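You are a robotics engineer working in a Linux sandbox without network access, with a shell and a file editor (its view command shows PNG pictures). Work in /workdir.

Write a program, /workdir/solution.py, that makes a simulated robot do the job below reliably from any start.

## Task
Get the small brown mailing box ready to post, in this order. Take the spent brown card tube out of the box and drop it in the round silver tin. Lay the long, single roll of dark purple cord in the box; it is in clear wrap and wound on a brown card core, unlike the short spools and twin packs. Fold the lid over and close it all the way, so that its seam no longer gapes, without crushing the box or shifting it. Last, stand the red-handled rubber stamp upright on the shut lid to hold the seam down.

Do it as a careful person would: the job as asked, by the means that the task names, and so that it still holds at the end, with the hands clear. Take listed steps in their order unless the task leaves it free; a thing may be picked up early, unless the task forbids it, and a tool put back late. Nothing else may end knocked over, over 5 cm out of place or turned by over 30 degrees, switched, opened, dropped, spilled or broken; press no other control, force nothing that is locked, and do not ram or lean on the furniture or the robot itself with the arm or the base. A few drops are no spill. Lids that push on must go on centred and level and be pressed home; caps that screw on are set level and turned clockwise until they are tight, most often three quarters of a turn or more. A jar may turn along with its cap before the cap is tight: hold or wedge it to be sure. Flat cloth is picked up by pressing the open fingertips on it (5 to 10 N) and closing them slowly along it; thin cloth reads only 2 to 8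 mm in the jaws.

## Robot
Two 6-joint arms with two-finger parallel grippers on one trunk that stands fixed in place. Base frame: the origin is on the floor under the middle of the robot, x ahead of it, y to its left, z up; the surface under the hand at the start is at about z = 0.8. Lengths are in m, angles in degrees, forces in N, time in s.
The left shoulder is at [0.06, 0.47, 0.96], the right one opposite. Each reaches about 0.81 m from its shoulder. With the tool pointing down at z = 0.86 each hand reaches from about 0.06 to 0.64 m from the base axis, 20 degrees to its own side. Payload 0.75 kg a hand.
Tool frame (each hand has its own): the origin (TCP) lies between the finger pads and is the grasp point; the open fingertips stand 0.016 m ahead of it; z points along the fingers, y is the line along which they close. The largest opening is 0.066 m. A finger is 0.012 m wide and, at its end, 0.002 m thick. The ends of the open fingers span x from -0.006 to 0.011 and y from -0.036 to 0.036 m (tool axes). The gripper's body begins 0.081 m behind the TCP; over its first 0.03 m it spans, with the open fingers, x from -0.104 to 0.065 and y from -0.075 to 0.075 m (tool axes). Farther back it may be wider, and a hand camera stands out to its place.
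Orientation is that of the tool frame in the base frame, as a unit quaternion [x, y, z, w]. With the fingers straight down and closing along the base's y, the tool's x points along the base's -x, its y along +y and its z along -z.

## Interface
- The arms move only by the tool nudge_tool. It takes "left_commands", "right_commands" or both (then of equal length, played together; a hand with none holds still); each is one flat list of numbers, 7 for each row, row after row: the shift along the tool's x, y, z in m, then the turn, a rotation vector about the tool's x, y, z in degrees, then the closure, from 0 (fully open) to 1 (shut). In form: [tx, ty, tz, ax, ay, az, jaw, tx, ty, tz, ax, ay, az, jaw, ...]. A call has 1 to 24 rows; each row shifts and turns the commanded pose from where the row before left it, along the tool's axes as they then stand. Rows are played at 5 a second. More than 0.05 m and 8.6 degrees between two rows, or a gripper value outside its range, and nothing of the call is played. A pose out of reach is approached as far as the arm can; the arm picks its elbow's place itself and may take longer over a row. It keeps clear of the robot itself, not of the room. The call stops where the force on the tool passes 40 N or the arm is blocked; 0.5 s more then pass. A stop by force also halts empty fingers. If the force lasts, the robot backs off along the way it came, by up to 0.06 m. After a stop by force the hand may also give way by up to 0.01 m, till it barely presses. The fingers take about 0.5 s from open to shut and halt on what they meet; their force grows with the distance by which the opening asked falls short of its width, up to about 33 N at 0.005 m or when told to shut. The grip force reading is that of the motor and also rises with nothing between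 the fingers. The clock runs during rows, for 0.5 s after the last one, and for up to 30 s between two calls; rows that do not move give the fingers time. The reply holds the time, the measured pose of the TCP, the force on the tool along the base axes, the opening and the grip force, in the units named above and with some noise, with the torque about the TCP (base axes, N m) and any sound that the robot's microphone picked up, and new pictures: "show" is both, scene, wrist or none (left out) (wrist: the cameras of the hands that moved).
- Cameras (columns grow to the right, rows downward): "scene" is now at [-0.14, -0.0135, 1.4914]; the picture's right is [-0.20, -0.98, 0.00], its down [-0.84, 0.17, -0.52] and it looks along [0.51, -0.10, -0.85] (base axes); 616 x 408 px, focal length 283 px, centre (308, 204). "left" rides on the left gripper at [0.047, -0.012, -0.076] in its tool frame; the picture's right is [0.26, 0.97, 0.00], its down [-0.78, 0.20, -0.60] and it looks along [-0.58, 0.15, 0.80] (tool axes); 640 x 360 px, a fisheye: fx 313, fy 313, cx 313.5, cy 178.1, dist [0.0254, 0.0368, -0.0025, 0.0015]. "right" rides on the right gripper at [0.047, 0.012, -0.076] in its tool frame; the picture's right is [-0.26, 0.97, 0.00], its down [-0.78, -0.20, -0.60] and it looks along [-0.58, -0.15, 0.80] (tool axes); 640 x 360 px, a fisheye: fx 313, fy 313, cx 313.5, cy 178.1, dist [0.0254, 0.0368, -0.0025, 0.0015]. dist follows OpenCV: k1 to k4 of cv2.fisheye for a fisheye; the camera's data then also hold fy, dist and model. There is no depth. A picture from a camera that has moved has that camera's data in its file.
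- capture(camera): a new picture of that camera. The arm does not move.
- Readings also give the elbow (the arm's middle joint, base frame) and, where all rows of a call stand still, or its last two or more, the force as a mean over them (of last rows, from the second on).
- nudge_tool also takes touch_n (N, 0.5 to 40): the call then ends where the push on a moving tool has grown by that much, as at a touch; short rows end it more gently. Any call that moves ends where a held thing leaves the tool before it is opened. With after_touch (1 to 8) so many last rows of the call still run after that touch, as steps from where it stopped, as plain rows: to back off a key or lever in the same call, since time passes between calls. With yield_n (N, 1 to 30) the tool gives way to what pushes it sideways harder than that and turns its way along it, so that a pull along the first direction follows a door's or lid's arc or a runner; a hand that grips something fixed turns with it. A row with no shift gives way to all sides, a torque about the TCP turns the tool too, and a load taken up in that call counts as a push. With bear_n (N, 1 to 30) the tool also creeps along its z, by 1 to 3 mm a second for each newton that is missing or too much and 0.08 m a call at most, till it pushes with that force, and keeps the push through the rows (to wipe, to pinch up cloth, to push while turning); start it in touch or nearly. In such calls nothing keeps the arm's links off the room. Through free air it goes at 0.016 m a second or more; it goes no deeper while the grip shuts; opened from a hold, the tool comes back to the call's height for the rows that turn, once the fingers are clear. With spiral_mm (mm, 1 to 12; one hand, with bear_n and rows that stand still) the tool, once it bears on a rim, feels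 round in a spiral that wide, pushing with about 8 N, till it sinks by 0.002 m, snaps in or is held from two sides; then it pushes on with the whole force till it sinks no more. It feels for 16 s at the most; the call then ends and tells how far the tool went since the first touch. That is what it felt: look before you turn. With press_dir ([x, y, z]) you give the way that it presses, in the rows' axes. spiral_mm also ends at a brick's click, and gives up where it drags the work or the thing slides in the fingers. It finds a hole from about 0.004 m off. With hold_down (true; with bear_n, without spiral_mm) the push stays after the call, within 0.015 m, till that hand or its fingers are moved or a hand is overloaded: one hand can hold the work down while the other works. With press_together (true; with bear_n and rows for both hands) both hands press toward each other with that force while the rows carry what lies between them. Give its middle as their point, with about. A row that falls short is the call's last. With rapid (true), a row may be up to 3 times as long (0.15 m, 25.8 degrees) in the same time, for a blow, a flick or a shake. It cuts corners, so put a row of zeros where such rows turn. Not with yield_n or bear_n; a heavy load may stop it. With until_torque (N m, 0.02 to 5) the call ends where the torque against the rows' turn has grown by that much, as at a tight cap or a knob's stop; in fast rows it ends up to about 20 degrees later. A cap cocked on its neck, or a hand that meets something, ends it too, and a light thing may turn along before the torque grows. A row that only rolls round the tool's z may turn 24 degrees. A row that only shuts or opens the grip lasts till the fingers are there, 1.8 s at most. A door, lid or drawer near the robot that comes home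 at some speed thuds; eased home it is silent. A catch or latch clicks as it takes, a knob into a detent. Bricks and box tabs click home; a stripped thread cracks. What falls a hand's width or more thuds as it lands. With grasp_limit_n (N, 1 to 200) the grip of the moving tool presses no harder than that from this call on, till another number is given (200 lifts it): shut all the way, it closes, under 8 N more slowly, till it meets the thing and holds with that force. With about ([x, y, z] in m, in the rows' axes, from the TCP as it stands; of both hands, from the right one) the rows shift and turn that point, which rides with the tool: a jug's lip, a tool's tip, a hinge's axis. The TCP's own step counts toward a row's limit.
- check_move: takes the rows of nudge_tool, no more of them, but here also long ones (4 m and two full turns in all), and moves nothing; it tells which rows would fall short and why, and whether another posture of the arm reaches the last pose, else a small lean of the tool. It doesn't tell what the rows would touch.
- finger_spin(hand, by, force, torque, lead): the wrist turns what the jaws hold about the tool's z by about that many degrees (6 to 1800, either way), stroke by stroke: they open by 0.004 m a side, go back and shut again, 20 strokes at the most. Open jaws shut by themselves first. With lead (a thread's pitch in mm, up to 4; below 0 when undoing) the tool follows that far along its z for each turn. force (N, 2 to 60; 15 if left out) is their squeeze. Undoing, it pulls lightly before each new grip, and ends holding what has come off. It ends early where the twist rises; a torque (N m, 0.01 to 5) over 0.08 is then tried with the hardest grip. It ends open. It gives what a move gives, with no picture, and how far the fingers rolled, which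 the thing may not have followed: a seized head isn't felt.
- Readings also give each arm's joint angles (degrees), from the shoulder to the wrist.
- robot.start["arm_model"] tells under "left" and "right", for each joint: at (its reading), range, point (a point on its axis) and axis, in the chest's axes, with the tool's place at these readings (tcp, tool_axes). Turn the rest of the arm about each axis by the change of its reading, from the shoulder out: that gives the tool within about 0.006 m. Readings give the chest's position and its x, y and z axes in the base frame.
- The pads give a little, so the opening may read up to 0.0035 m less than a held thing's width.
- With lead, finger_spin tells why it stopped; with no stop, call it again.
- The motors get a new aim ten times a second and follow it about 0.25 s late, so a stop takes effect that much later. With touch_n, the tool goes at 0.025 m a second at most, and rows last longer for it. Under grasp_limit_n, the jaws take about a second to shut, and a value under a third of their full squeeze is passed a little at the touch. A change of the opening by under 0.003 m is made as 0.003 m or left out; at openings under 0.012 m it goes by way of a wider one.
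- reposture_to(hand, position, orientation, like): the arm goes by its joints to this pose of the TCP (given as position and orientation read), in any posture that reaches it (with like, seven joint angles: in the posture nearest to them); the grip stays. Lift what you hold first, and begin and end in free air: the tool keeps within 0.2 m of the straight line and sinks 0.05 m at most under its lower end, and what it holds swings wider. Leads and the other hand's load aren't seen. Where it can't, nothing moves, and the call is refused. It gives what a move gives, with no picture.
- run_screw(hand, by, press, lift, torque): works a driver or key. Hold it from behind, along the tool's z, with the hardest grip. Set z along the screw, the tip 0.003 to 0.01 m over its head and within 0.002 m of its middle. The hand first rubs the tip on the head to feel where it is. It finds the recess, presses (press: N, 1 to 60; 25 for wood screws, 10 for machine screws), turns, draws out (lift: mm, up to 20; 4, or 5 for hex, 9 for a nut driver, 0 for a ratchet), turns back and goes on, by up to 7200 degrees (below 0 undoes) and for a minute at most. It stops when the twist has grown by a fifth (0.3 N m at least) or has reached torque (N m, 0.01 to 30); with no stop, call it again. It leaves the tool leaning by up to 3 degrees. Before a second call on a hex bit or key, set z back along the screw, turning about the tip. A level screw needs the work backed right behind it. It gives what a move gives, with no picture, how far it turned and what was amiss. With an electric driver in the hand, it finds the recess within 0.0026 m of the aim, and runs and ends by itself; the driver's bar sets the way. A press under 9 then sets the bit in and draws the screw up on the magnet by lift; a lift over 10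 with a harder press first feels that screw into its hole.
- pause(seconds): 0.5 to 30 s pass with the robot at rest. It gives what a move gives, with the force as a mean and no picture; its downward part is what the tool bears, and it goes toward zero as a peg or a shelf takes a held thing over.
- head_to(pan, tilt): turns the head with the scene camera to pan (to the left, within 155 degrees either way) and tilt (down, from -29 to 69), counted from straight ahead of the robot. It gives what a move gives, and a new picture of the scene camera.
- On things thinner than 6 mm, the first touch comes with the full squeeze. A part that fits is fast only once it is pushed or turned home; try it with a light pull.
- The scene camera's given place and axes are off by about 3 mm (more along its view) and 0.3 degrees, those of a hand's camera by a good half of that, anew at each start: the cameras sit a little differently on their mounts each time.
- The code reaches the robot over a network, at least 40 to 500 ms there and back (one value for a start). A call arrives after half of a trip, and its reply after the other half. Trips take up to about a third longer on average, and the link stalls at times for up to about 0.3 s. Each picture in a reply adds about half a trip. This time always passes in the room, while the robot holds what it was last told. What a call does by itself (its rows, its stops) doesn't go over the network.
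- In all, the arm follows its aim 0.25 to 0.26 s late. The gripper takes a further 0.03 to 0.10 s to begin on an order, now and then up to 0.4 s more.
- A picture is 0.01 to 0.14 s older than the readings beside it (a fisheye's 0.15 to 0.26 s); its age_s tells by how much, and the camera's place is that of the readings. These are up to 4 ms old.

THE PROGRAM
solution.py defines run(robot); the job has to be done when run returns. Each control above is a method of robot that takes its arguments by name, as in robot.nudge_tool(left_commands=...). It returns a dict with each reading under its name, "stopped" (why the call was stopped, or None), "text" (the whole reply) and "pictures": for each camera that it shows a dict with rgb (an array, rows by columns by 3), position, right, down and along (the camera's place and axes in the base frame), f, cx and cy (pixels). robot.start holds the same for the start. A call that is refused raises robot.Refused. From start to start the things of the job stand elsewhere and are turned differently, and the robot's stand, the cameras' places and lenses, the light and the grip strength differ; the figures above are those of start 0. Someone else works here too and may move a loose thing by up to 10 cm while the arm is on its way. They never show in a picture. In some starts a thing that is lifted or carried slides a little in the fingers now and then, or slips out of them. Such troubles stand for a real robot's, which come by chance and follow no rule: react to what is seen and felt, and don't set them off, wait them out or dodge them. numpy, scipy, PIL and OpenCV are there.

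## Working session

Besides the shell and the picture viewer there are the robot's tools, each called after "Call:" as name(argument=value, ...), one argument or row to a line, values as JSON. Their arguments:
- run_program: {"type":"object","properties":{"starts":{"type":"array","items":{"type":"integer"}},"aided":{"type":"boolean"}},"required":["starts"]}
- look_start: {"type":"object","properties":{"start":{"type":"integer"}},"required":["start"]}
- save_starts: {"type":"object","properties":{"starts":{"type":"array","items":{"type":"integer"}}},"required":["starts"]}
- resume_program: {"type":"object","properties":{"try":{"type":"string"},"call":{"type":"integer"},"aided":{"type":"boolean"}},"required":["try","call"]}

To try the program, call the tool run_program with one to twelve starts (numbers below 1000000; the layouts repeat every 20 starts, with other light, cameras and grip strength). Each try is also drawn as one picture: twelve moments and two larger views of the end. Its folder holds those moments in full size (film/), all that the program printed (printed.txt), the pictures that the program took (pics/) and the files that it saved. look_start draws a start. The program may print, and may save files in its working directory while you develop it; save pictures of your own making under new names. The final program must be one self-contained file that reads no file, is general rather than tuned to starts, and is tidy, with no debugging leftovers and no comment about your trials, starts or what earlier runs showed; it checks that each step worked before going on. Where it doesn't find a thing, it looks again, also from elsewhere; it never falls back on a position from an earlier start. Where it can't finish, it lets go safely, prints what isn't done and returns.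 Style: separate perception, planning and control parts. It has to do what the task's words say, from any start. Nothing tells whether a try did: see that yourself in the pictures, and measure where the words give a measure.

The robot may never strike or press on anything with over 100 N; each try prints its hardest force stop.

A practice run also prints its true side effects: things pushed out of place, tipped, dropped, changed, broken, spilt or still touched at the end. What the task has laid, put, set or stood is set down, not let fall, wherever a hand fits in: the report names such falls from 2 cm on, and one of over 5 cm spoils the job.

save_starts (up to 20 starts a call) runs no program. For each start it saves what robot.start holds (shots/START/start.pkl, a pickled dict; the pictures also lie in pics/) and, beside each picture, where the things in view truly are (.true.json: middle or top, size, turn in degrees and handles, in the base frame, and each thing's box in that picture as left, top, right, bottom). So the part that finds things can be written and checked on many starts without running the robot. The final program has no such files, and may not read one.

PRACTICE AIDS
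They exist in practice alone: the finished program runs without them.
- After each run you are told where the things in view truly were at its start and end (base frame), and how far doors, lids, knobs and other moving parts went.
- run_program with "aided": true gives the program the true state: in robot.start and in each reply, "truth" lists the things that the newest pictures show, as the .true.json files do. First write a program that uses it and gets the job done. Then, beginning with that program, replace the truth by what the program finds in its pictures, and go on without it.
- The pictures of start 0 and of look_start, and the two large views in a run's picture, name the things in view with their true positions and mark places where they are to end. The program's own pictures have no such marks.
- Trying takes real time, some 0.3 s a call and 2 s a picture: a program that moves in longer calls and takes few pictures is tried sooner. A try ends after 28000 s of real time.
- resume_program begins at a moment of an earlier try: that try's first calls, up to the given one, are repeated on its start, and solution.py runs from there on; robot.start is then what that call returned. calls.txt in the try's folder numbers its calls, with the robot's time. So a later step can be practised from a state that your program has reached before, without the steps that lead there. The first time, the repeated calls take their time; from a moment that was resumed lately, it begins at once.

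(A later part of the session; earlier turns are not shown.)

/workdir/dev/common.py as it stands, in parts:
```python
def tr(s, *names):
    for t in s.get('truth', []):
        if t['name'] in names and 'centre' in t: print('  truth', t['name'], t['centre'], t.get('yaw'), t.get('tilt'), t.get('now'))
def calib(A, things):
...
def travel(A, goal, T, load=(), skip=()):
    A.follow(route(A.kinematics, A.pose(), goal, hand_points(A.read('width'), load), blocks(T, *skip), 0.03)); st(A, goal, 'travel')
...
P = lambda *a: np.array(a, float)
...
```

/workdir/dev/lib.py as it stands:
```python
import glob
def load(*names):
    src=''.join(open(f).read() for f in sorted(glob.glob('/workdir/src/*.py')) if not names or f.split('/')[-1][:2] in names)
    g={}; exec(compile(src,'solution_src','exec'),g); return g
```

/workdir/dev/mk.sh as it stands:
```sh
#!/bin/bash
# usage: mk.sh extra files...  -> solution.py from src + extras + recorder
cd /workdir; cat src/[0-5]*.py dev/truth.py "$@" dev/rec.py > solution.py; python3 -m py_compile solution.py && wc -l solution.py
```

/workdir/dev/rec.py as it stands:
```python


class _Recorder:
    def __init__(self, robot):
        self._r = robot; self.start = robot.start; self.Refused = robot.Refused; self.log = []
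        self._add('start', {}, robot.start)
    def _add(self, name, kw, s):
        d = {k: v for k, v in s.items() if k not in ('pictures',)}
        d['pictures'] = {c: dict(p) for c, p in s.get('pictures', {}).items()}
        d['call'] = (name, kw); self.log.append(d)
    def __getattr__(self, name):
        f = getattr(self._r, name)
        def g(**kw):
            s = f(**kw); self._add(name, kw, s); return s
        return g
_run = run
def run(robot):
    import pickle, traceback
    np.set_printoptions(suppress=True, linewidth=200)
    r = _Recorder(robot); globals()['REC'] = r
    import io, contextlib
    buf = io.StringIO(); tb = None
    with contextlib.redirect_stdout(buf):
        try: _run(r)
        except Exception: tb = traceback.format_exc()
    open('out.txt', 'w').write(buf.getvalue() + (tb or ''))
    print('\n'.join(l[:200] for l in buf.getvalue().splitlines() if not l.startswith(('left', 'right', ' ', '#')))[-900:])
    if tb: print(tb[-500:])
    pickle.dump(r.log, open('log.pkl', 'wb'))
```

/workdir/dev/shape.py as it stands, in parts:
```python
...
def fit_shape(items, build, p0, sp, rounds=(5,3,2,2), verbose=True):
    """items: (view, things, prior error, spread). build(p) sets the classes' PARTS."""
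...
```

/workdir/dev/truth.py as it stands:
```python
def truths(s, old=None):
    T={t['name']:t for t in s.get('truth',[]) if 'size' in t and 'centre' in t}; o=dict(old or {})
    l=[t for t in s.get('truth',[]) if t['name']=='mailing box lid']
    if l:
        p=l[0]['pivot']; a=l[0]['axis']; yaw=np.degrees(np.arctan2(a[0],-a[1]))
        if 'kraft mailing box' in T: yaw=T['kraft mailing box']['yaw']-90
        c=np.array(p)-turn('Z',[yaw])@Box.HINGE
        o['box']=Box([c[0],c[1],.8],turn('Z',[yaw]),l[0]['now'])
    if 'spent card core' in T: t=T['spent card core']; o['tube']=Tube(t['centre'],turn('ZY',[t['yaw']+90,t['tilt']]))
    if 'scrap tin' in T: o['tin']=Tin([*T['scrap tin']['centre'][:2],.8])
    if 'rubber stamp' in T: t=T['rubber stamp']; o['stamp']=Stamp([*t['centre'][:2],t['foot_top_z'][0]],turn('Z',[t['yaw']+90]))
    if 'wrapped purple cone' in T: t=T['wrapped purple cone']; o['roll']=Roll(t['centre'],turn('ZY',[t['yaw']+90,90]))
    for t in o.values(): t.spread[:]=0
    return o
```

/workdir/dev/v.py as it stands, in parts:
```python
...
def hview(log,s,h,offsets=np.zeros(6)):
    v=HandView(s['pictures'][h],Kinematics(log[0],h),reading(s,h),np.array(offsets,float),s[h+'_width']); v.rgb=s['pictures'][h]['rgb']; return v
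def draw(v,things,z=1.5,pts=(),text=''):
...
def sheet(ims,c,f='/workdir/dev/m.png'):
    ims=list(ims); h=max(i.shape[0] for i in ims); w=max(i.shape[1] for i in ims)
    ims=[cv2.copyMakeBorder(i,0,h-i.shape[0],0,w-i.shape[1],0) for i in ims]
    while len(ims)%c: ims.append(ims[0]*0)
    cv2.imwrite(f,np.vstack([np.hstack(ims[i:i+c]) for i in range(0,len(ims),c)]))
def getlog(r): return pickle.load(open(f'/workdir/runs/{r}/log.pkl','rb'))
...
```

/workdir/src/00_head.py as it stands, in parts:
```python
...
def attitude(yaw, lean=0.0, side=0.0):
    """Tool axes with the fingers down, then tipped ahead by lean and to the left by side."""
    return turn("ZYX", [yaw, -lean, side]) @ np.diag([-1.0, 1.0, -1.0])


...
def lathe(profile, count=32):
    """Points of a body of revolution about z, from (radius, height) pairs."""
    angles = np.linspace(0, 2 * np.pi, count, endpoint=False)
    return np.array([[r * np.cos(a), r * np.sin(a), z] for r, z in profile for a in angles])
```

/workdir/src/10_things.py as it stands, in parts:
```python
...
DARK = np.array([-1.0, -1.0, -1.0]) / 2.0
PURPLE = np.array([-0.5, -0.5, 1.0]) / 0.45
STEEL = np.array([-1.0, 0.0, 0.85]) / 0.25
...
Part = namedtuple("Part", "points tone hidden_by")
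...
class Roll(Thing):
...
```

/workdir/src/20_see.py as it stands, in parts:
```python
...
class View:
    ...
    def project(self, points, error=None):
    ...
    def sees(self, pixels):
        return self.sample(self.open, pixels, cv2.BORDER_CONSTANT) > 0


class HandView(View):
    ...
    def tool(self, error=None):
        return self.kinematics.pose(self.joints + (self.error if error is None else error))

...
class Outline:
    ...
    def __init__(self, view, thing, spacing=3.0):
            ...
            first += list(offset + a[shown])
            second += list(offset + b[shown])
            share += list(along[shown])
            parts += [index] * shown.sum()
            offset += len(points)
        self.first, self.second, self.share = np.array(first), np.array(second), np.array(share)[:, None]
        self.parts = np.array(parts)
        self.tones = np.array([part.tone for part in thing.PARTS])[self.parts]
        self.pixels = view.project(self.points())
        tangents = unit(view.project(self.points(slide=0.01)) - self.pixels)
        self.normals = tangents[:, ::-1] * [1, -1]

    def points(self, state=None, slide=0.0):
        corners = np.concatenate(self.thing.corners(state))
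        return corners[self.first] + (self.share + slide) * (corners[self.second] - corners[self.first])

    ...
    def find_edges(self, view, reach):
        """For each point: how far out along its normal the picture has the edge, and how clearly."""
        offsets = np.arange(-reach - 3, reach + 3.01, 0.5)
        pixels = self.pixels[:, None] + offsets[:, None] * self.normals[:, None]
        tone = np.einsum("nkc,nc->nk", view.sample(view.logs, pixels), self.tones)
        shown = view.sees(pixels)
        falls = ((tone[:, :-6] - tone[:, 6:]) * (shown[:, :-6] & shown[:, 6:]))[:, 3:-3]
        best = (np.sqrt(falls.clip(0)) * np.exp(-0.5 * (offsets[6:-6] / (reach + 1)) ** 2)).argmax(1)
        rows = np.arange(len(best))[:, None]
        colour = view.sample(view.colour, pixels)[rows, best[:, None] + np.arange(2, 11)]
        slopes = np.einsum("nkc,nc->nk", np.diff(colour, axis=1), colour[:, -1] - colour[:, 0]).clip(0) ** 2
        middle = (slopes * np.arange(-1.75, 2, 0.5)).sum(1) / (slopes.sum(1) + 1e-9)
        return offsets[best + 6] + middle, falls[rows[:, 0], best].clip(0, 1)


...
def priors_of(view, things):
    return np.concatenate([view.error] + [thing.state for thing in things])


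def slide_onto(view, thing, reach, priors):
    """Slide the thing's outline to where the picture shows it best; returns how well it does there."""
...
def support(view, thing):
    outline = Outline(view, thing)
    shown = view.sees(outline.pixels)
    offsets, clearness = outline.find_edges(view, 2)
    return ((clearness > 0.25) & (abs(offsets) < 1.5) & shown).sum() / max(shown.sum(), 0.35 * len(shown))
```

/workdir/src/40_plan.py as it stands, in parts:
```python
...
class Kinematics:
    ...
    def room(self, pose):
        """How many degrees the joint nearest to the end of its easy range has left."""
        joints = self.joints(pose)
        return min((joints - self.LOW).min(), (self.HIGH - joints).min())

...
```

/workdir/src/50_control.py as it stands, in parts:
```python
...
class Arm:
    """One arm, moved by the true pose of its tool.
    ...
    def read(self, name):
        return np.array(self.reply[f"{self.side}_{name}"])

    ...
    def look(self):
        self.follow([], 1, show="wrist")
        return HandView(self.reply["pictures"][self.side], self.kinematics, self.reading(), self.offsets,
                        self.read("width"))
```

```bash
cd /workdir/dev; cat > r1.py <<'E'
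from v import *
ims=[]
for r in ('006_start0','006_start1','006_start2','006_start5'):
    log=getlog(r)
    for i in (36,37,39):
        s=log[i]
        if 'left' in s['pictures']: ims.append(s['pictures']['left']['rgb'][...,::-1].copy())
sheet(ims,3)
E
python3 r1.py
```

```text
(no output)
```

View /workdir/dev/m.png

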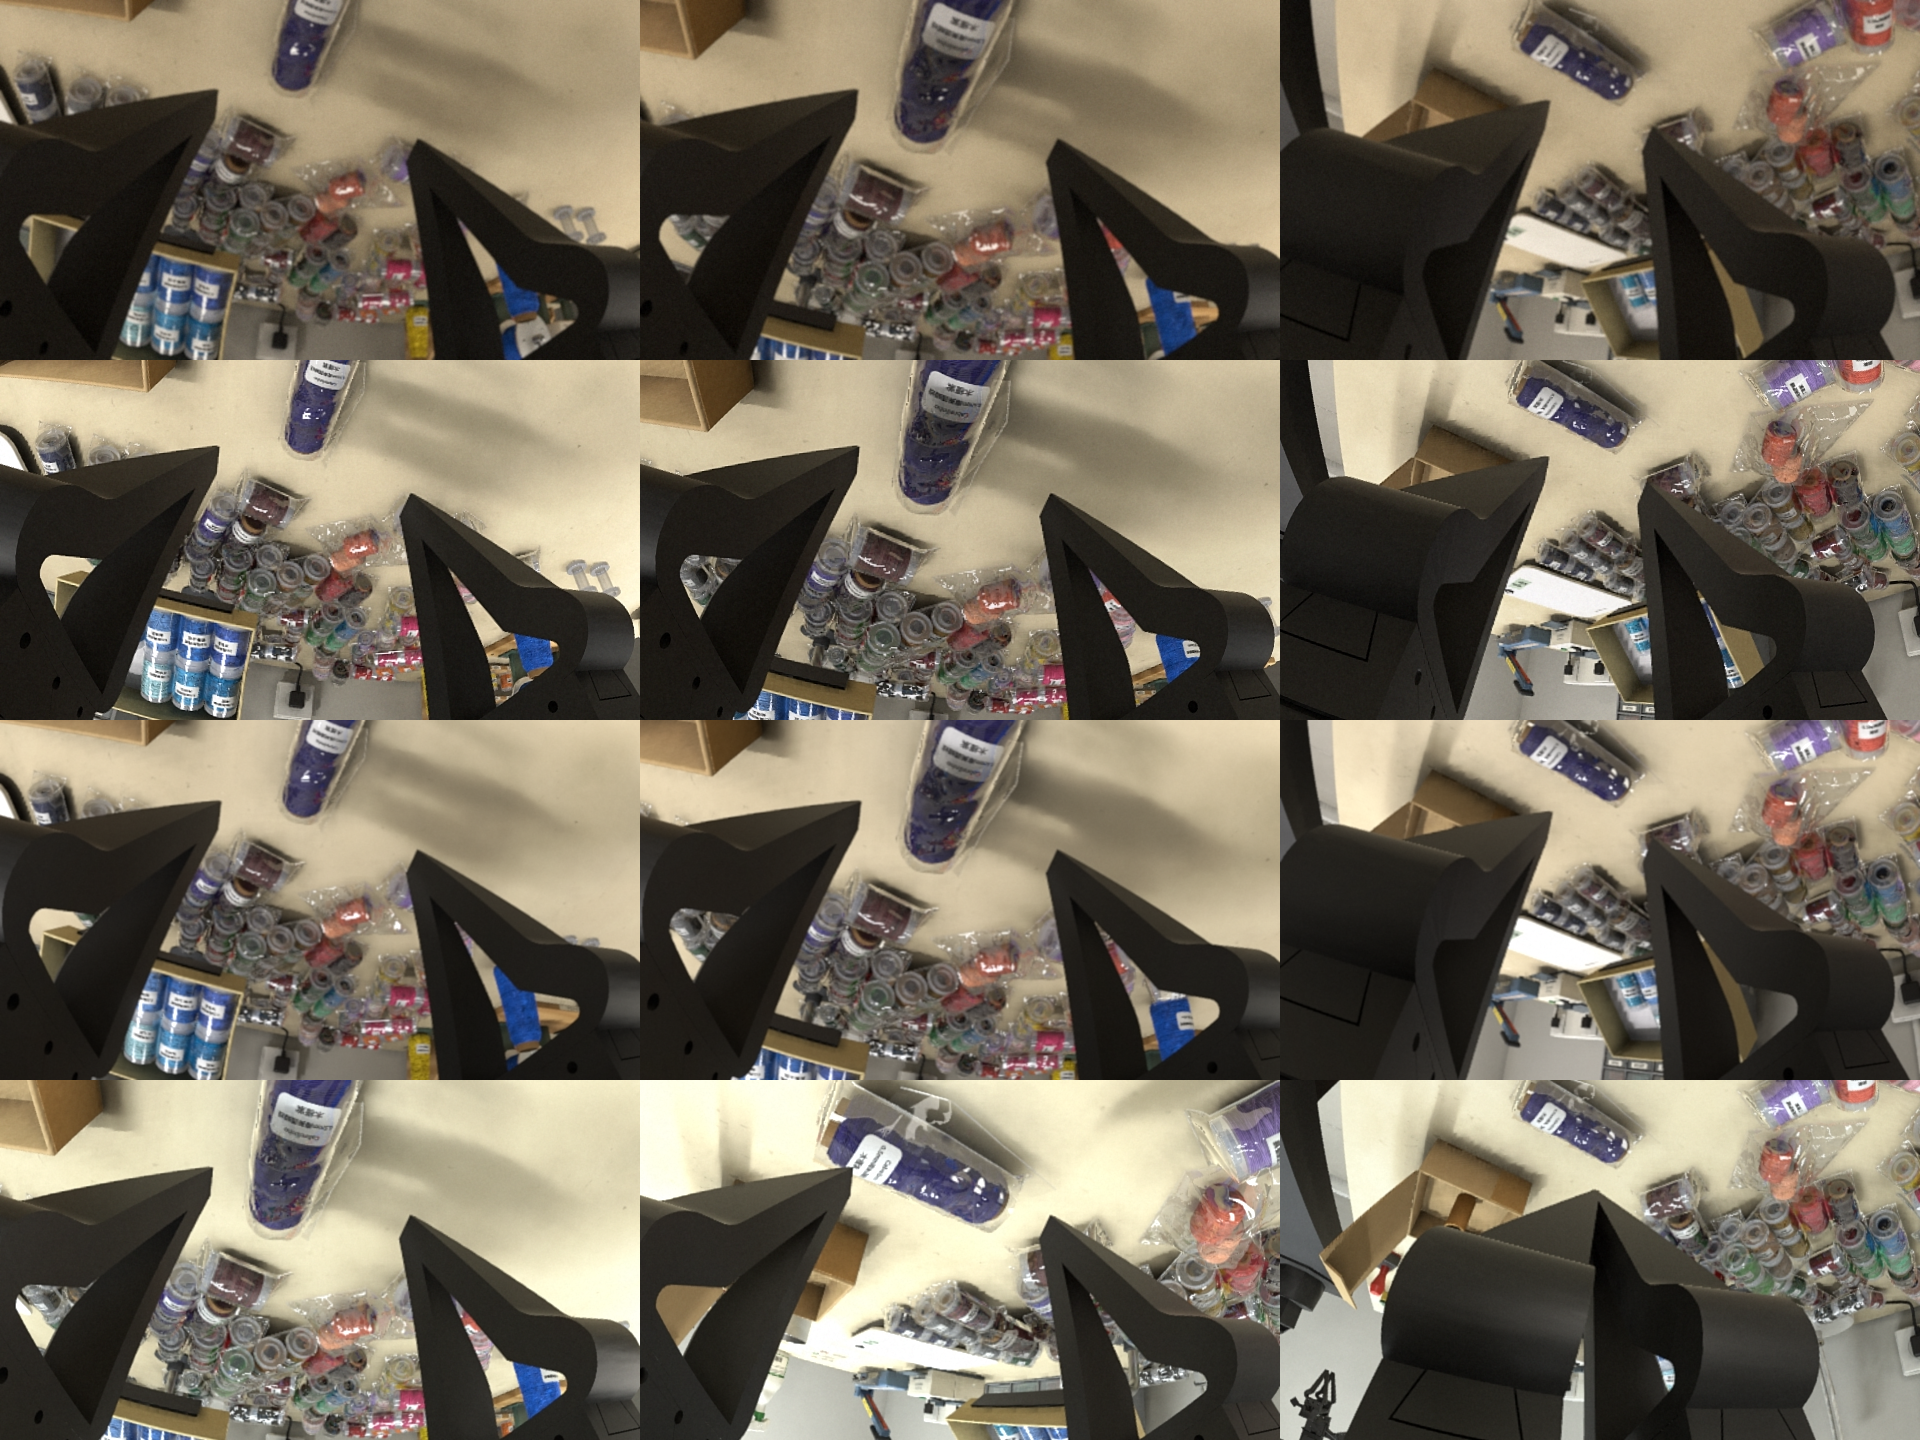

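```bash
cd /workdir; cat > dev/exp8.py <<'E'
def run(robot):
    L, R = Arm(robot, 'left'), Arm(robot, 'right'); T = truths(robot.start)
    travel(L, (P(0.22, 0.45, 1.05), attitude(0)), T); travel(R, (P(0.22, -0.45, 1.05), attitude(0)), T)
    T = truths(robot.head_to(pan=0, tilt=52), T); B = T['box']; b = B.state[:3] * [1, 1, 0]
    travel(L, (b + [0.01, 0.12, 0.95], attitude(-90, 20)), T); calib(L, [B])
    c = T['roll'].state[:3]
    for yaw, lean, x, d in ((0, 10, -.06, .09), (0, 20, -.05, .09), (-30, 10, -.06, .1), (-60, 15, -.06, .09), (-90, 15, -.06, .09), (30, 10, -.06, .08), (0, 35, -.05, .08), (0, 20, -.03, .05), (0, 10, -.02, .04), (0, 20, 0, .04)):
        Q = attitude(yaw, lean); g = (c - Q @ P(x, 0.0, d), Q)
        if L.kinematics.room(g) > 0: travel(L, g, T); L.look(); tr(L.reply, 'wrapped purple cone'); T = truths(L.reply, T); c = T['roll'].state[:3]
    travel(L, (P(0.22, 0.45, 1.05), attitude(0)), T)
    travel(R, (b + [0.01, -0.12, 0.95], attitude(90, 20)), T); calib(R, [B])
    for yaw, lean, p in ((90, 10, (0.015, -0.06, 0.93)), (110, 25, (0.03, -0.08, 0.91))):
        g = (b + p, attitude(yaw, lean))
        if R.kinematics.room(g) > 0: travel(R, g, T); R.look()
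    travel(R, (P(0.22, -0.45, 1.05), attitude(0)), T)
    for pan, tilt in ((0, 52), (15, 40), (-20, 45)): robot.head_to(pan=pan, tilt=tilt)
E
bash dev/mk.sh dev/common.py dev/exp8.py
```

```text
632 solution.py
```

Call:
run_program(
  starts=[3,8,17],
  aided=true,
)

```text
start 3: the program ran to its end; ended at 70 s after 37 calls; force stops 0; side effects: none; picture: runs/011_start3/film.png
truly, at the start (base frame, m): spent card core middle [0.39, 0.0, 0.825], turned -90.0 degrees; scrap tin top [0.453, -0.295, 0.804], turned -91.0 degrees; wrapped purple cone middle [0.444, 0.176, 0.815], turned -90.0 degrees; mailing box top [0.39, 0.0, 0.804], turned 90.0 degrees; mailing box lid middle [0.318, 0.0, 0.901], turned to 110.0 degrees (shut 0.0, open 115.0); rubber stamp middle [0.333, -0.304, 0.839], turned 86.0 degrees; mailing box top top [0.314, 0.0, 0.905], turned 90.0 degrees; kraft mailing box middle [0.39, 0.0, 0.821], turned 90.0 degrees; scrap tin middle [0.453, -0.295, 0.825], turned -91.0 degrees; jade blue cord spool middle [0.603, 0.059, 0.922], turned -90.0 degrees; whale-fall blue cord spool middle [0.603, 0.089, 0.922], turned -90.0 degrees; bench scale tare button middle [0.544, -0.255, 0.819], slid to -0.0 (shut 0.0, open 0.002); prussian blue cord spool middle [0.603, 0.118, 0.922], turned -90.0 degrees; iceland blue cord spool middle [0.603, 0.148, 0.922], turned -90.0 degrees; kraft sample tray middle [0.62, 0.08, 0.944], turned -90.0 degrees; moonlight blue cord spool middle [0.632, 0.088, 0.956], turned -90.0 degrees
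truly, at the end (base frame, m): spent card core middle [0.39, 0.0, 0.825], turned -90.0 degrees; wrapped purple cone middle [0.444, 0.176, 0.815], turned -90.0 degrees; mailing box top [0.39, 0.0, 0.804], turned 90.0 degrees; mailing box lid middle [0.318, 0.0, 0.901], turned to 110.0 degrees (shut 0.0, open 115.0); rubber stamp middle [0.333, -0.304, 0.839], turned 86.0 degrees; mailing box top top [0.314, 0.0, 0.905], turned 90.0 degrees; sponge middle [0.32, -0.6, 0.816]; scrap tin middle [0.453, -0.295, 0.825], turned -91.0 degrees; empty bobbin middle [0.535, 0.545, 0.822], turned 110.0 degrees; empty bobbin middle [0.525, 0.59, 0.822], turned 70.0 degrees; wrapped ivory spool middle [0.554, 0.443, 0.814], turned 46.0 degrees; wrapped coral spool middle [0.538, 0.336, 0.814], turned 72.0 degrees; wrapped lilac spool middle [0.527, 0.291, 0.814], turned 174.0 degrees; red cord sample sachet middle [0.55, -0.565, 0.801], turned -86.0 degrees; blue cord cone middle [0.605, 0.5, 0.862], turned -90.0 degrees; blossom twin pack middle [0.585, 0.389, 0.814], turned -52.0 degrees
truly, parts that move: mailing box lid turns from 0 (shut) to 115 (open) degrees: 110 at the start, 110 to 110 on the way, 110 at the end; bench scale tare button slides from 0 (shut) to 2 (open) mm: -0 at the start, -0 to -0 on the way, -0 at the end; spray bottle trigger turns from 0 (shut) to 20 (open) degrees: -0 at the start, -0 to -0 on the way, -0 at the end

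start 8: the program ran to its end; ended at 77 s after 35 calls; force stops 0; side effects: none; picture: runs/011_start8/film.png
truly, at the start (base frame, m): spent card core middle [0.39, 0.1, 0.825], turned -90.0 degrees; scrap tin top [0.444, -0.169, 0.804], turned 177.0 degrees; wrapped purple cone middle [0.444, 0.276, 0.815], turned -90.0 degrees; mailing box top [0.39, 0.1, 0.804], turned 90.0 degrees; mailing box lid middle [0.318, 0.1, 0.901], turned to 110.0 degrees (shut 0.0, open 115.0); rubber stamp middle [0.266, -0.222, 0.839], turned 49.0 degrees; mailing box top top [0.314, 0.1, 0.905], turned 90.0 degrees; scrap tin middle [0.444, -0.169, 0.825], turned 177.0 degrees; kraft mailing box middle [0.39, 0.1, 0.821], turned 90.0 degrees; whale-fall blue cord spool middle [0.603, 0.189, 0.922], turned -90.0 degrees; jade blue cord spool middle [0.603, 0.159, 0.922], turned -90.0 degrees; prussian blue cord spool middle [0.603, 0.218, 0.922], turned -90.0 degrees; iceland blue cord spool middle [0.603, 0.248, 0.922], turned -90.0 degrees; moonlight blue cord spool middle [0.632, 0.188, 0.956], turned -90.0 degrees; kraft sample tray middle [0.62, 0.18, 0.944], turned -90.0 degrees; wave blue cord spool middle [0.632, 0.218, 0.956], turned -90.0 degrees
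truly, at the end (base frame, m): spent card core middle [0.39, 0.1, 0.825], turned -90.0 degrees; wrapped purple cone middle [0.444, 0.276, 0.815], turned -90.0 degrees; mailing box top [0.39, 0.1, 0.804], turned 90.0 degrees; mailing box lid middle [0.318, 0.1, 0.901], turned to 110.0 degrees (shut 0.0, open 115.0); rubber stamp middle [0.266, -0.222, 0.839], turned 49.0 degrees; mailing box top top [0.314, 0.1, 0.905], turned 90.0 degrees; sponge middle [0.32, -0.5, 0.816]; spray bottle trigger middle [0.388, -0.707, 1.025], turned to -0.0 degrees (shut 0.0, open 20.0); spray bottle middle [0.42, -0.725, 0.935], turned -30.0 degrees; wrapped lilac spool middle [0.527, 0.391, 0.814], turned 174.0 degrees; wrapped coral spool middle [0.538, 0.436, 0.814], turned 72.0 degrees; red cord sample sachet middle [0.55, -0.465, 0.801], turned -86.0 degrees; green cord sample sachet middle [0.54, -0.545, 0.801], turned -96.0 degrees; wrapped ivory spool middle [0.554, 0.543, 0.814], turned 46.0 degrees; scrap tin middle [0.444, -0.169, 0.825], turned 177.0 degrees; empty bobbin middle [0.535, 0.645, 0.822], turned 110.0 degrees
truly, parts that move: mailing box lid turns from 0 (shut) to 115 (open) degrees: 110 at the start, 110 to 110 on the way, 110 at the end; bench scale tare button slides from 0 (shut) to 2 (open) mm: -0 at the start, -0 to -0 on the way, -0 at the end; spray bottle trigger turns from 0 (shut) to 20 (open) degrees: -0 at the start, -0 to -0 on the way, -0 at the end

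start 17: the program ran to its end; ended at 71 s after 37 calls; force stops 0; side effects: none; picture: runs/011_start17/film.png
truly, at the start (base frame, m): spent card core middle [0.39, 0.05, 0.825], turned -90.0 degrees; scrap tin top [0.417, -0.159, 0.804], turned 1.0 degrees; wrapped purple cone middle [0.444, 0.226, 0.815], turned -90.0 degrees; mailing box top [0.39, 0.05, 0.804], turned 90.0 degrees; mailing box lid middle [0.318, 0.05, 0.901], turned to 110.0 degrees (shut 0.0, open 115.0); rubber stamp middle [0.346, -0.078, 0.839], turned 81.0 degrees; mailing box top top [0.314, 0.05, 0.905], turned 90.0 degrees; iceland blue cord spool middle [0.603, 0.198, 0.922], turned -90.0 degrees; prussian blue cord spool middle [0.603, 0.168, 0.922], turned -90.0 degrees; whale-fall blue cord spool middle [0.603, 0.139, 0.922], turned -90.0 degrees; sea blue cord spool middle [0.632, 0.197, 0.956], turned -90.0 degrees; wave blue cord spool middle [0.632, 0.168, 0.956], turned -90.0 degrees; jade blue cord spool middle [0.603, 0.109, 0.922], turned -90.0 degrees; kraft mailing box middle [0.39, 0.05, 0.821], turned 90.0 degrees; moonlight blue cord spool middle [0.632, 0.138, 0.956], turned -90.0 degrees; kraft sample tray middle [0.62, 0.13, 0.944], turned -90.0 degrees
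truly, at the end (base frame, m): spent card core middle [0.39, 0.05, 0.825], turned -90.0 degrees; wrapped purple cone middle [0.444, 0.226, 0.815], turned -90.0 degrees; mailing box top [0.39, 0.05, 0.804], turned 90.0 degrees; mailing box lid middle [0.318, 0.05, 0.901], turned to 110.0 degrees (shut 0.0, open 115.0); rubber stamp middle [0.346, -0.078, 0.839], turned 81.0 degrees; mailing box top top [0.314, 0.05, 0.905], turned 90.0 degrees; sponge middle [0.32, -0.55, 0.816]; spray bottle trigger middle [0.388, -0.757, 1.025], turned to -0.0 degrees (shut 0.0, open 20.0); wrapped coral spool middle [0.538, 0.386, 0.814], turned 72.0 degrees; wrapped lilac spool middle [0.527, 0.342, 0.814], turned 174.0 degrees; wrapped ivory spool middle [0.554, 0.494, 0.814], turned 46.0 degrees; spray bottle middle [0.42, -0.775, 0.935], turned -30.0 degrees; empty bobbin middle [0.535, 0.595, 0.822], turned 110.0 degrees; red cord sample sachet middle [0.55, -0.515, 0.801], turned -86.0 degrees; empty bobbin middle [0.525, 0.64, 0.822], turned 70.0 degrees; green cord sample sachet middle [0.54, -0.595, 0.801], turned -96.0 degrees
truly, parts that move: mailing box lid turns from 0 (shut) to 115 (open) degrees: 110 at the start, 110 to 110 on the way, 110 at the end; bench scale tare button slides from 0 (shut) to 2 (open) mm: -0 at the start, -0 to -0 on the way, -0 at the end; spray bottle trigger turns from 0 (shut) to 20 (open) degrees: -0 at the start, -0 to -0 on the way, -0 at the end
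```

```bash
cd /workdir/dev; cat > r2.py <<'E'
from v import *
from shape import fit_shape
items=[]; ims=[]
def build(p):
    r0,r1,z0,z1,dy,dz=p
    Roll.PARTS=(Part(lathe([(r0,z0),(r1,z1)])+[-dz,dy,0],PURPLE,()),)
p0=[.015,.013,-.04,.04,0,0]; build(p0)
for r in ('011_start3','011_start8','011_start17'):
    log=getlog(r); T=truths(log[0]); T=truths([s for s in log if s['call'][0]=='head_to'][0],T); off=None
    for s in log[1:]:
        if 'left' not in s['pictures']: continue
        if off is None:
            v=hview(log,s,'left'); print(calib(v,[T['box']]),v.error.round(1)); off=v.error.copy(); continue
        v=hview(log,s,'left',off); v.spread=np.array([.5,.5,.5,1,1,1.])
        sc=slide_onto(v,T['roll'],20,priors_of(v,[T['roll']])); items.append((v,[T['roll']],off.copy(),v.spread.copy()))
p=fit_shape(items,build,p0,[.003,.003,.005,.005,.001,.001],rounds=(10,7,5,4,3))
for v,th,_,_ in items:
    im=draw(v,th,1.5,text='%.2f'%support(v,th[0])); c=v.project(th[0].state[:3])*1.5; x=int(np.clip(c[0]-190,0,960-380)); y=int(np.clip(c[1]-190,0,540-380)); ims.append(im[y:y+380,x:x+380])
print([round(support(v,th[0]),2) for v,th,_,_ in items])
sheet(ims[:10]+ims[12:17],5)
E
python3 r2.py
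```

```text
[np.float64(0.9207920792079208)] [-0.3 -0.1 -0.3  1.4  1.3 -2.1]
[np.float64(0.9742268041237113)] [ 0.4  0.5 -0.4  1.2  1.6  0.2]
[np.float64(0.9180327868852459)] [ 0.2  0.  -0.3 -1.4  0.1 -1.3]
10 rms 1.60 [ 13.8  13.3 -45.   29.2  -1.7   0.1]
7 rms 1.23 [ 13.6  13.6 -44.4  29.   -1.6   0. ]
5 rms 0.94 [ 13.7  13.8 -43.3  29.7  -1.7  -0.1]
4 rms 0.79 [ 13.9  13.8 -42.6  30.   -1.8  -0.2]
3 rms 0.64 [ 14.   13.8 -42.2  30.   -2.   -0.2]
sd [0.14 0.14 1.08 1.51 0.72 0.84]
[np.float64(0.51), np.float64(0.43), np.float64(0.72), np.float64(0.48), np.float64(0.38), np.float64(0.41), np.float64(0.36), np.float64(0.36), np.float64(0.45), np.float64(0.43), np.float64(0.51), np.float64(0.41), np.float64(0.68), np.float64(0.51), np.float64(0.37), np.float64(0.37), np.float64(0.41), np.float64(0.37), np.float64(0.42), np.float64(0.44), np.float64(0.44), np.float64(0.44), np.float64(0.72), np.float64(0.43), np.float64(0.35), np.float64(0.5), np.float64(0.27), np.float64(0.36), np.float64(0.41), np.float64(0.07)]
```

View /workdir/dev/m.png

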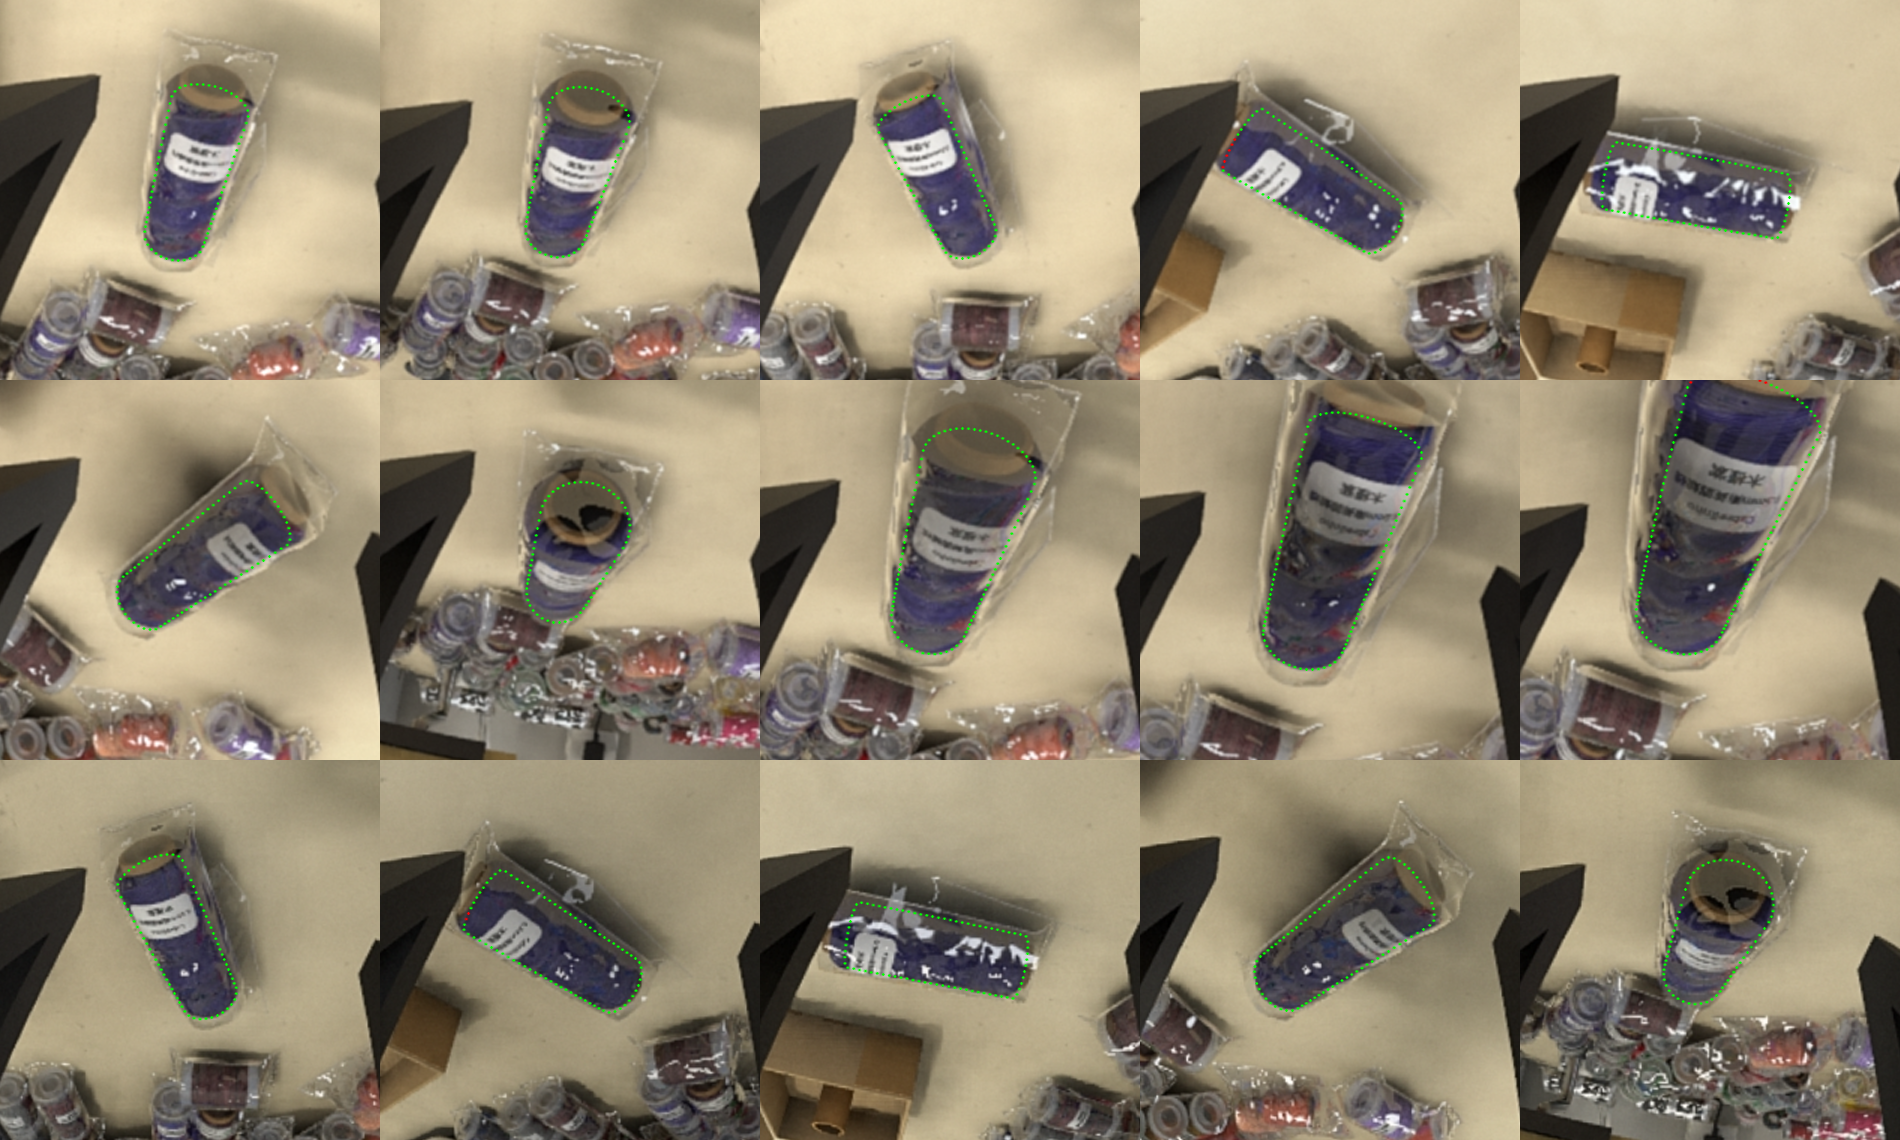

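```bash
cd /workdir; python3 - <<'E'
s=open('src/20_see.py').read()
s=s.replace("""        shown = view.sees(pixels)
        falls = ((tone""","""        tone = np.minimum(tone, tone[:, -2:].mean(1, keepdims=True) + self.ceilings[:, None])
        shown = view.sees(pixels)
        falls = ((tone""")
s=s.replace("""        self.pixels = view.project(self.points())
""","""        self.ceilings = np.where(self.tones @ PURPLE == PURPLE @ PURPLE, 1.2, np.inf)
        self.pixels = view.project(self.points())
""")
open('src/20_see.py','w').write(s)
s=open('src/10_things.py').read()
s=s.replace("np.array([-0.5, -0.5, 1.0]) / 0.45","np.array([-0.55, -0.55, 0.95]) / 0.3")
open('src/10_things.py','w').write(s)
E
cd dev; sed -i 's/p0=\[.015,.013,-.04,.04,0,0\]/p0=[.0145,.0145,-.042,.04,0,0]/; s/slide_onto(v,T\[.roll.\],20/slide_onto(v,T["roll"],30/' r2.py; python3 r2.py
```

```text
[np.float64(0.9207920792079208)] [-0.3 -0.1 -0.3  1.4  1.3 -2.1]
[np.float64(0.9742268041237113)] [ 0.4  0.5 -0.4  1.2  1.6  0.2]
[np.float64(0.9180327868852459)] [ 0.2  0.  -0.3 -1.4  0.1 -1.3]
10 rms 1.52 [ 13.8  14.1 -47.9  26.1  -1.9   0.2]
7 rms 1.21 [ 13.6  14.2 -47.2  26.2  -2.    0.4]
5 rms 0.97 [ 13.7  14.3 -46.3  27.   -2.    0.2]
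4 rms 0.82 [ 13.8  14.4 -45.2  28.3  -1.9  -0.1]
3 rms 0.66 [ 14.   14.5 -44.7  28.9  -1.9  -0.2]
sd [0.11 0.12 1.01 1.43 0.71 0.83]
[np.float64(0.54), np.float64(0.51), np.float64(0.74), np.float64(0.53), np.float64(0.54), np.float64(0.54), np.float64(0.5), np.float64(0.49), np.float64(0.54), np.float64(0.58), np.float64(0.58), np.float64(0.49), np.float64(0.71), np.float64(0.54), np.float64(0.48), np.float64(0.51), np.float64(0.49), np.float64(0.48), np.float64(0.54), np.float64(0.58), np.float64(0.55), np.float64(0.44), np.float64(0.73), np.float64(0.47), np.float64(0.46), np.float64(0.58), np.float64(0.51), np.float64(0.45), np.float64(0.56), np.float64(0.47)]
```

View /workdir/dev/m.png

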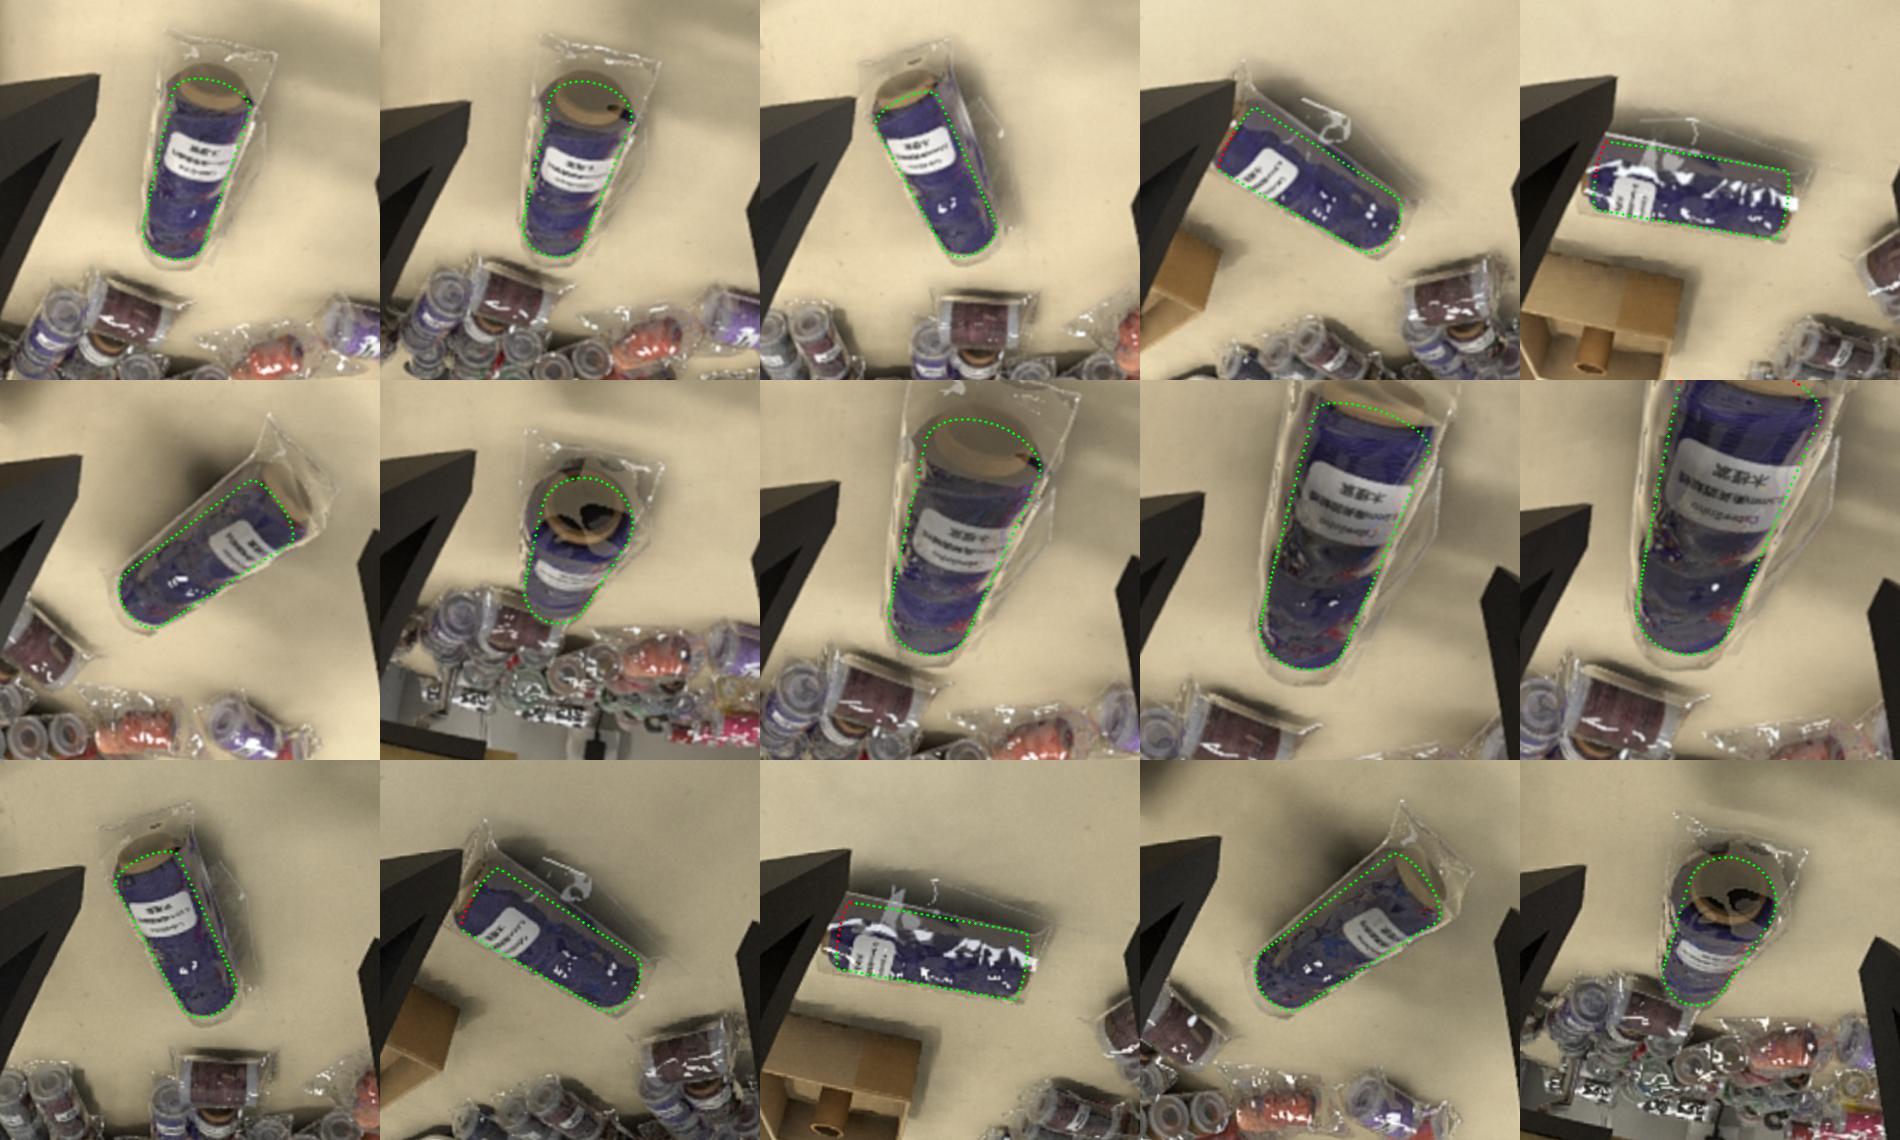

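```bash
cd /workdir; sed -i 's/np.array(\[-0.55, -0.55, 0.95\]) \/ 0.3/np.array([-0.75, -0.75, 0.55]) \/ 0.5/' src/10_things.py; cd dev; python3 - <<'E'
s=open('r2.py').read()
s=s.replace("r0,r1,z0,z1,dy,dz=p","r0,r1,z0,z1,dy,dz,r2,r3,h=p").replace("lathe([(r0,z0),(r1,z1)])","lathe([(r3,z0),(r0,z0+.005),(r1,z1-h),(r2,z1)])")
s=s.replace("p0=[.0145,.0145,-.042,.04,0,0]","p0=[.016,.014,-.047,.04,-.002,0,.01,.0135,.006]").replace("[.003,.003,.005,.005,.001,.001]","[.003,.003,.005,.005,.002,.001,.002,.002,.002]").replace("(10,7,5,4,3)","(10,10,7,7,5,4,3)")
s=s.replace("print([round(support(v,th[0]),2) for v,th,_,_ in items])","print(np.round([support(v,th[0]) for v,th,_,_ in items],2)); print(np.array([(v.tool()[0]-v.tool(e)[0])*1e3 for v,_,e,_ in items]).round(0).T)")
open('r2.py','w').write(s)
E
python3 r2.py
```

```text
[np.float64(0.9207920792079208)] [-0.3 -0.1 -0.3  1.4  1.3 -2.1]
[np.float64(0.9742268041237113)] [ 0.4  0.5 -0.4  1.2  1.6  0.2]
[np.float64(0.9180327868852459)] [ 0.2  0.  -0.3 -1.4  0.1 -1.3]
10 rms 1.58 [ 15.6  14.7 -51.5  33.6  -4.9  -1.2  10.1  13.6   6.1]
10 rms 1.46 [ 15.4  14.8 -52.7  31.6  -4.   -1.1  10.7  13.3   5.4]
7 rms 1.11 [ 15.5  14.8 -52.5  32.5  -4.1  -0.7  10.5  12.9   5.7]
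7 rms 1.07 [ 15.5  14.8 -52.6  33.   -4.2  -0.6  10.2  12.6   6. ]
5 rms 0.84 [ 15.6  14.7 -52.5  33.4  -4.3  -0.3   9.8  12.4   6.5]
4 rms 0.71 [ 15.7  14.7 -52.3  33.6  -4.4  -0.1   9.5  12.6   6.8]
3 rms 0.57 [ 15.8  14.7 -52.1  33.9  -4.5  -0.1   9.3  12.7   7. ]
sd [0.11 0.11 0.99 1.51 0.89 0.81 0.38 0.25 0.42]
[0.85 0.88 0.66 0.85 0.78 0.81 0.76 0.6  0.64 0.81 0.88 0.83 0.62 0.72 0.56 0.82 0.6  0.62 0.68 0.81 0.91 0.9  0.85 0.88 0.85 0.45 0.43 0.78 0.62 0.7 ]
[[  1.   0.  -1.   2.   0.   3.   2.   1.   2.   2.  -1.  -2.  -3.   2.   0.   2.   4.  -1.   0.   0.   3.   4.   2.   2.   1. -11.  -6.   5.  -3.   5.]
 [  0.  -0.   2.  -1.   3.   1.   0.   0.   0.   0.  -2.  -3.   1.  -3.  -7.  -3.  -4.  -3.  -3.  -4.   6.   6.   4.   1.   1.  -3.   7.   7.   6.   7.]
 [  1.   1.   2.  -3.   1.  -2.  -3.  -0.  -0.  -1.   4.   4.   4.  -2.   3.   3.   1.   3.   2.   2.  -4.  -3.  -4.  -4.  -0.  12.  -3.  -4.   2.  -4.]]
```

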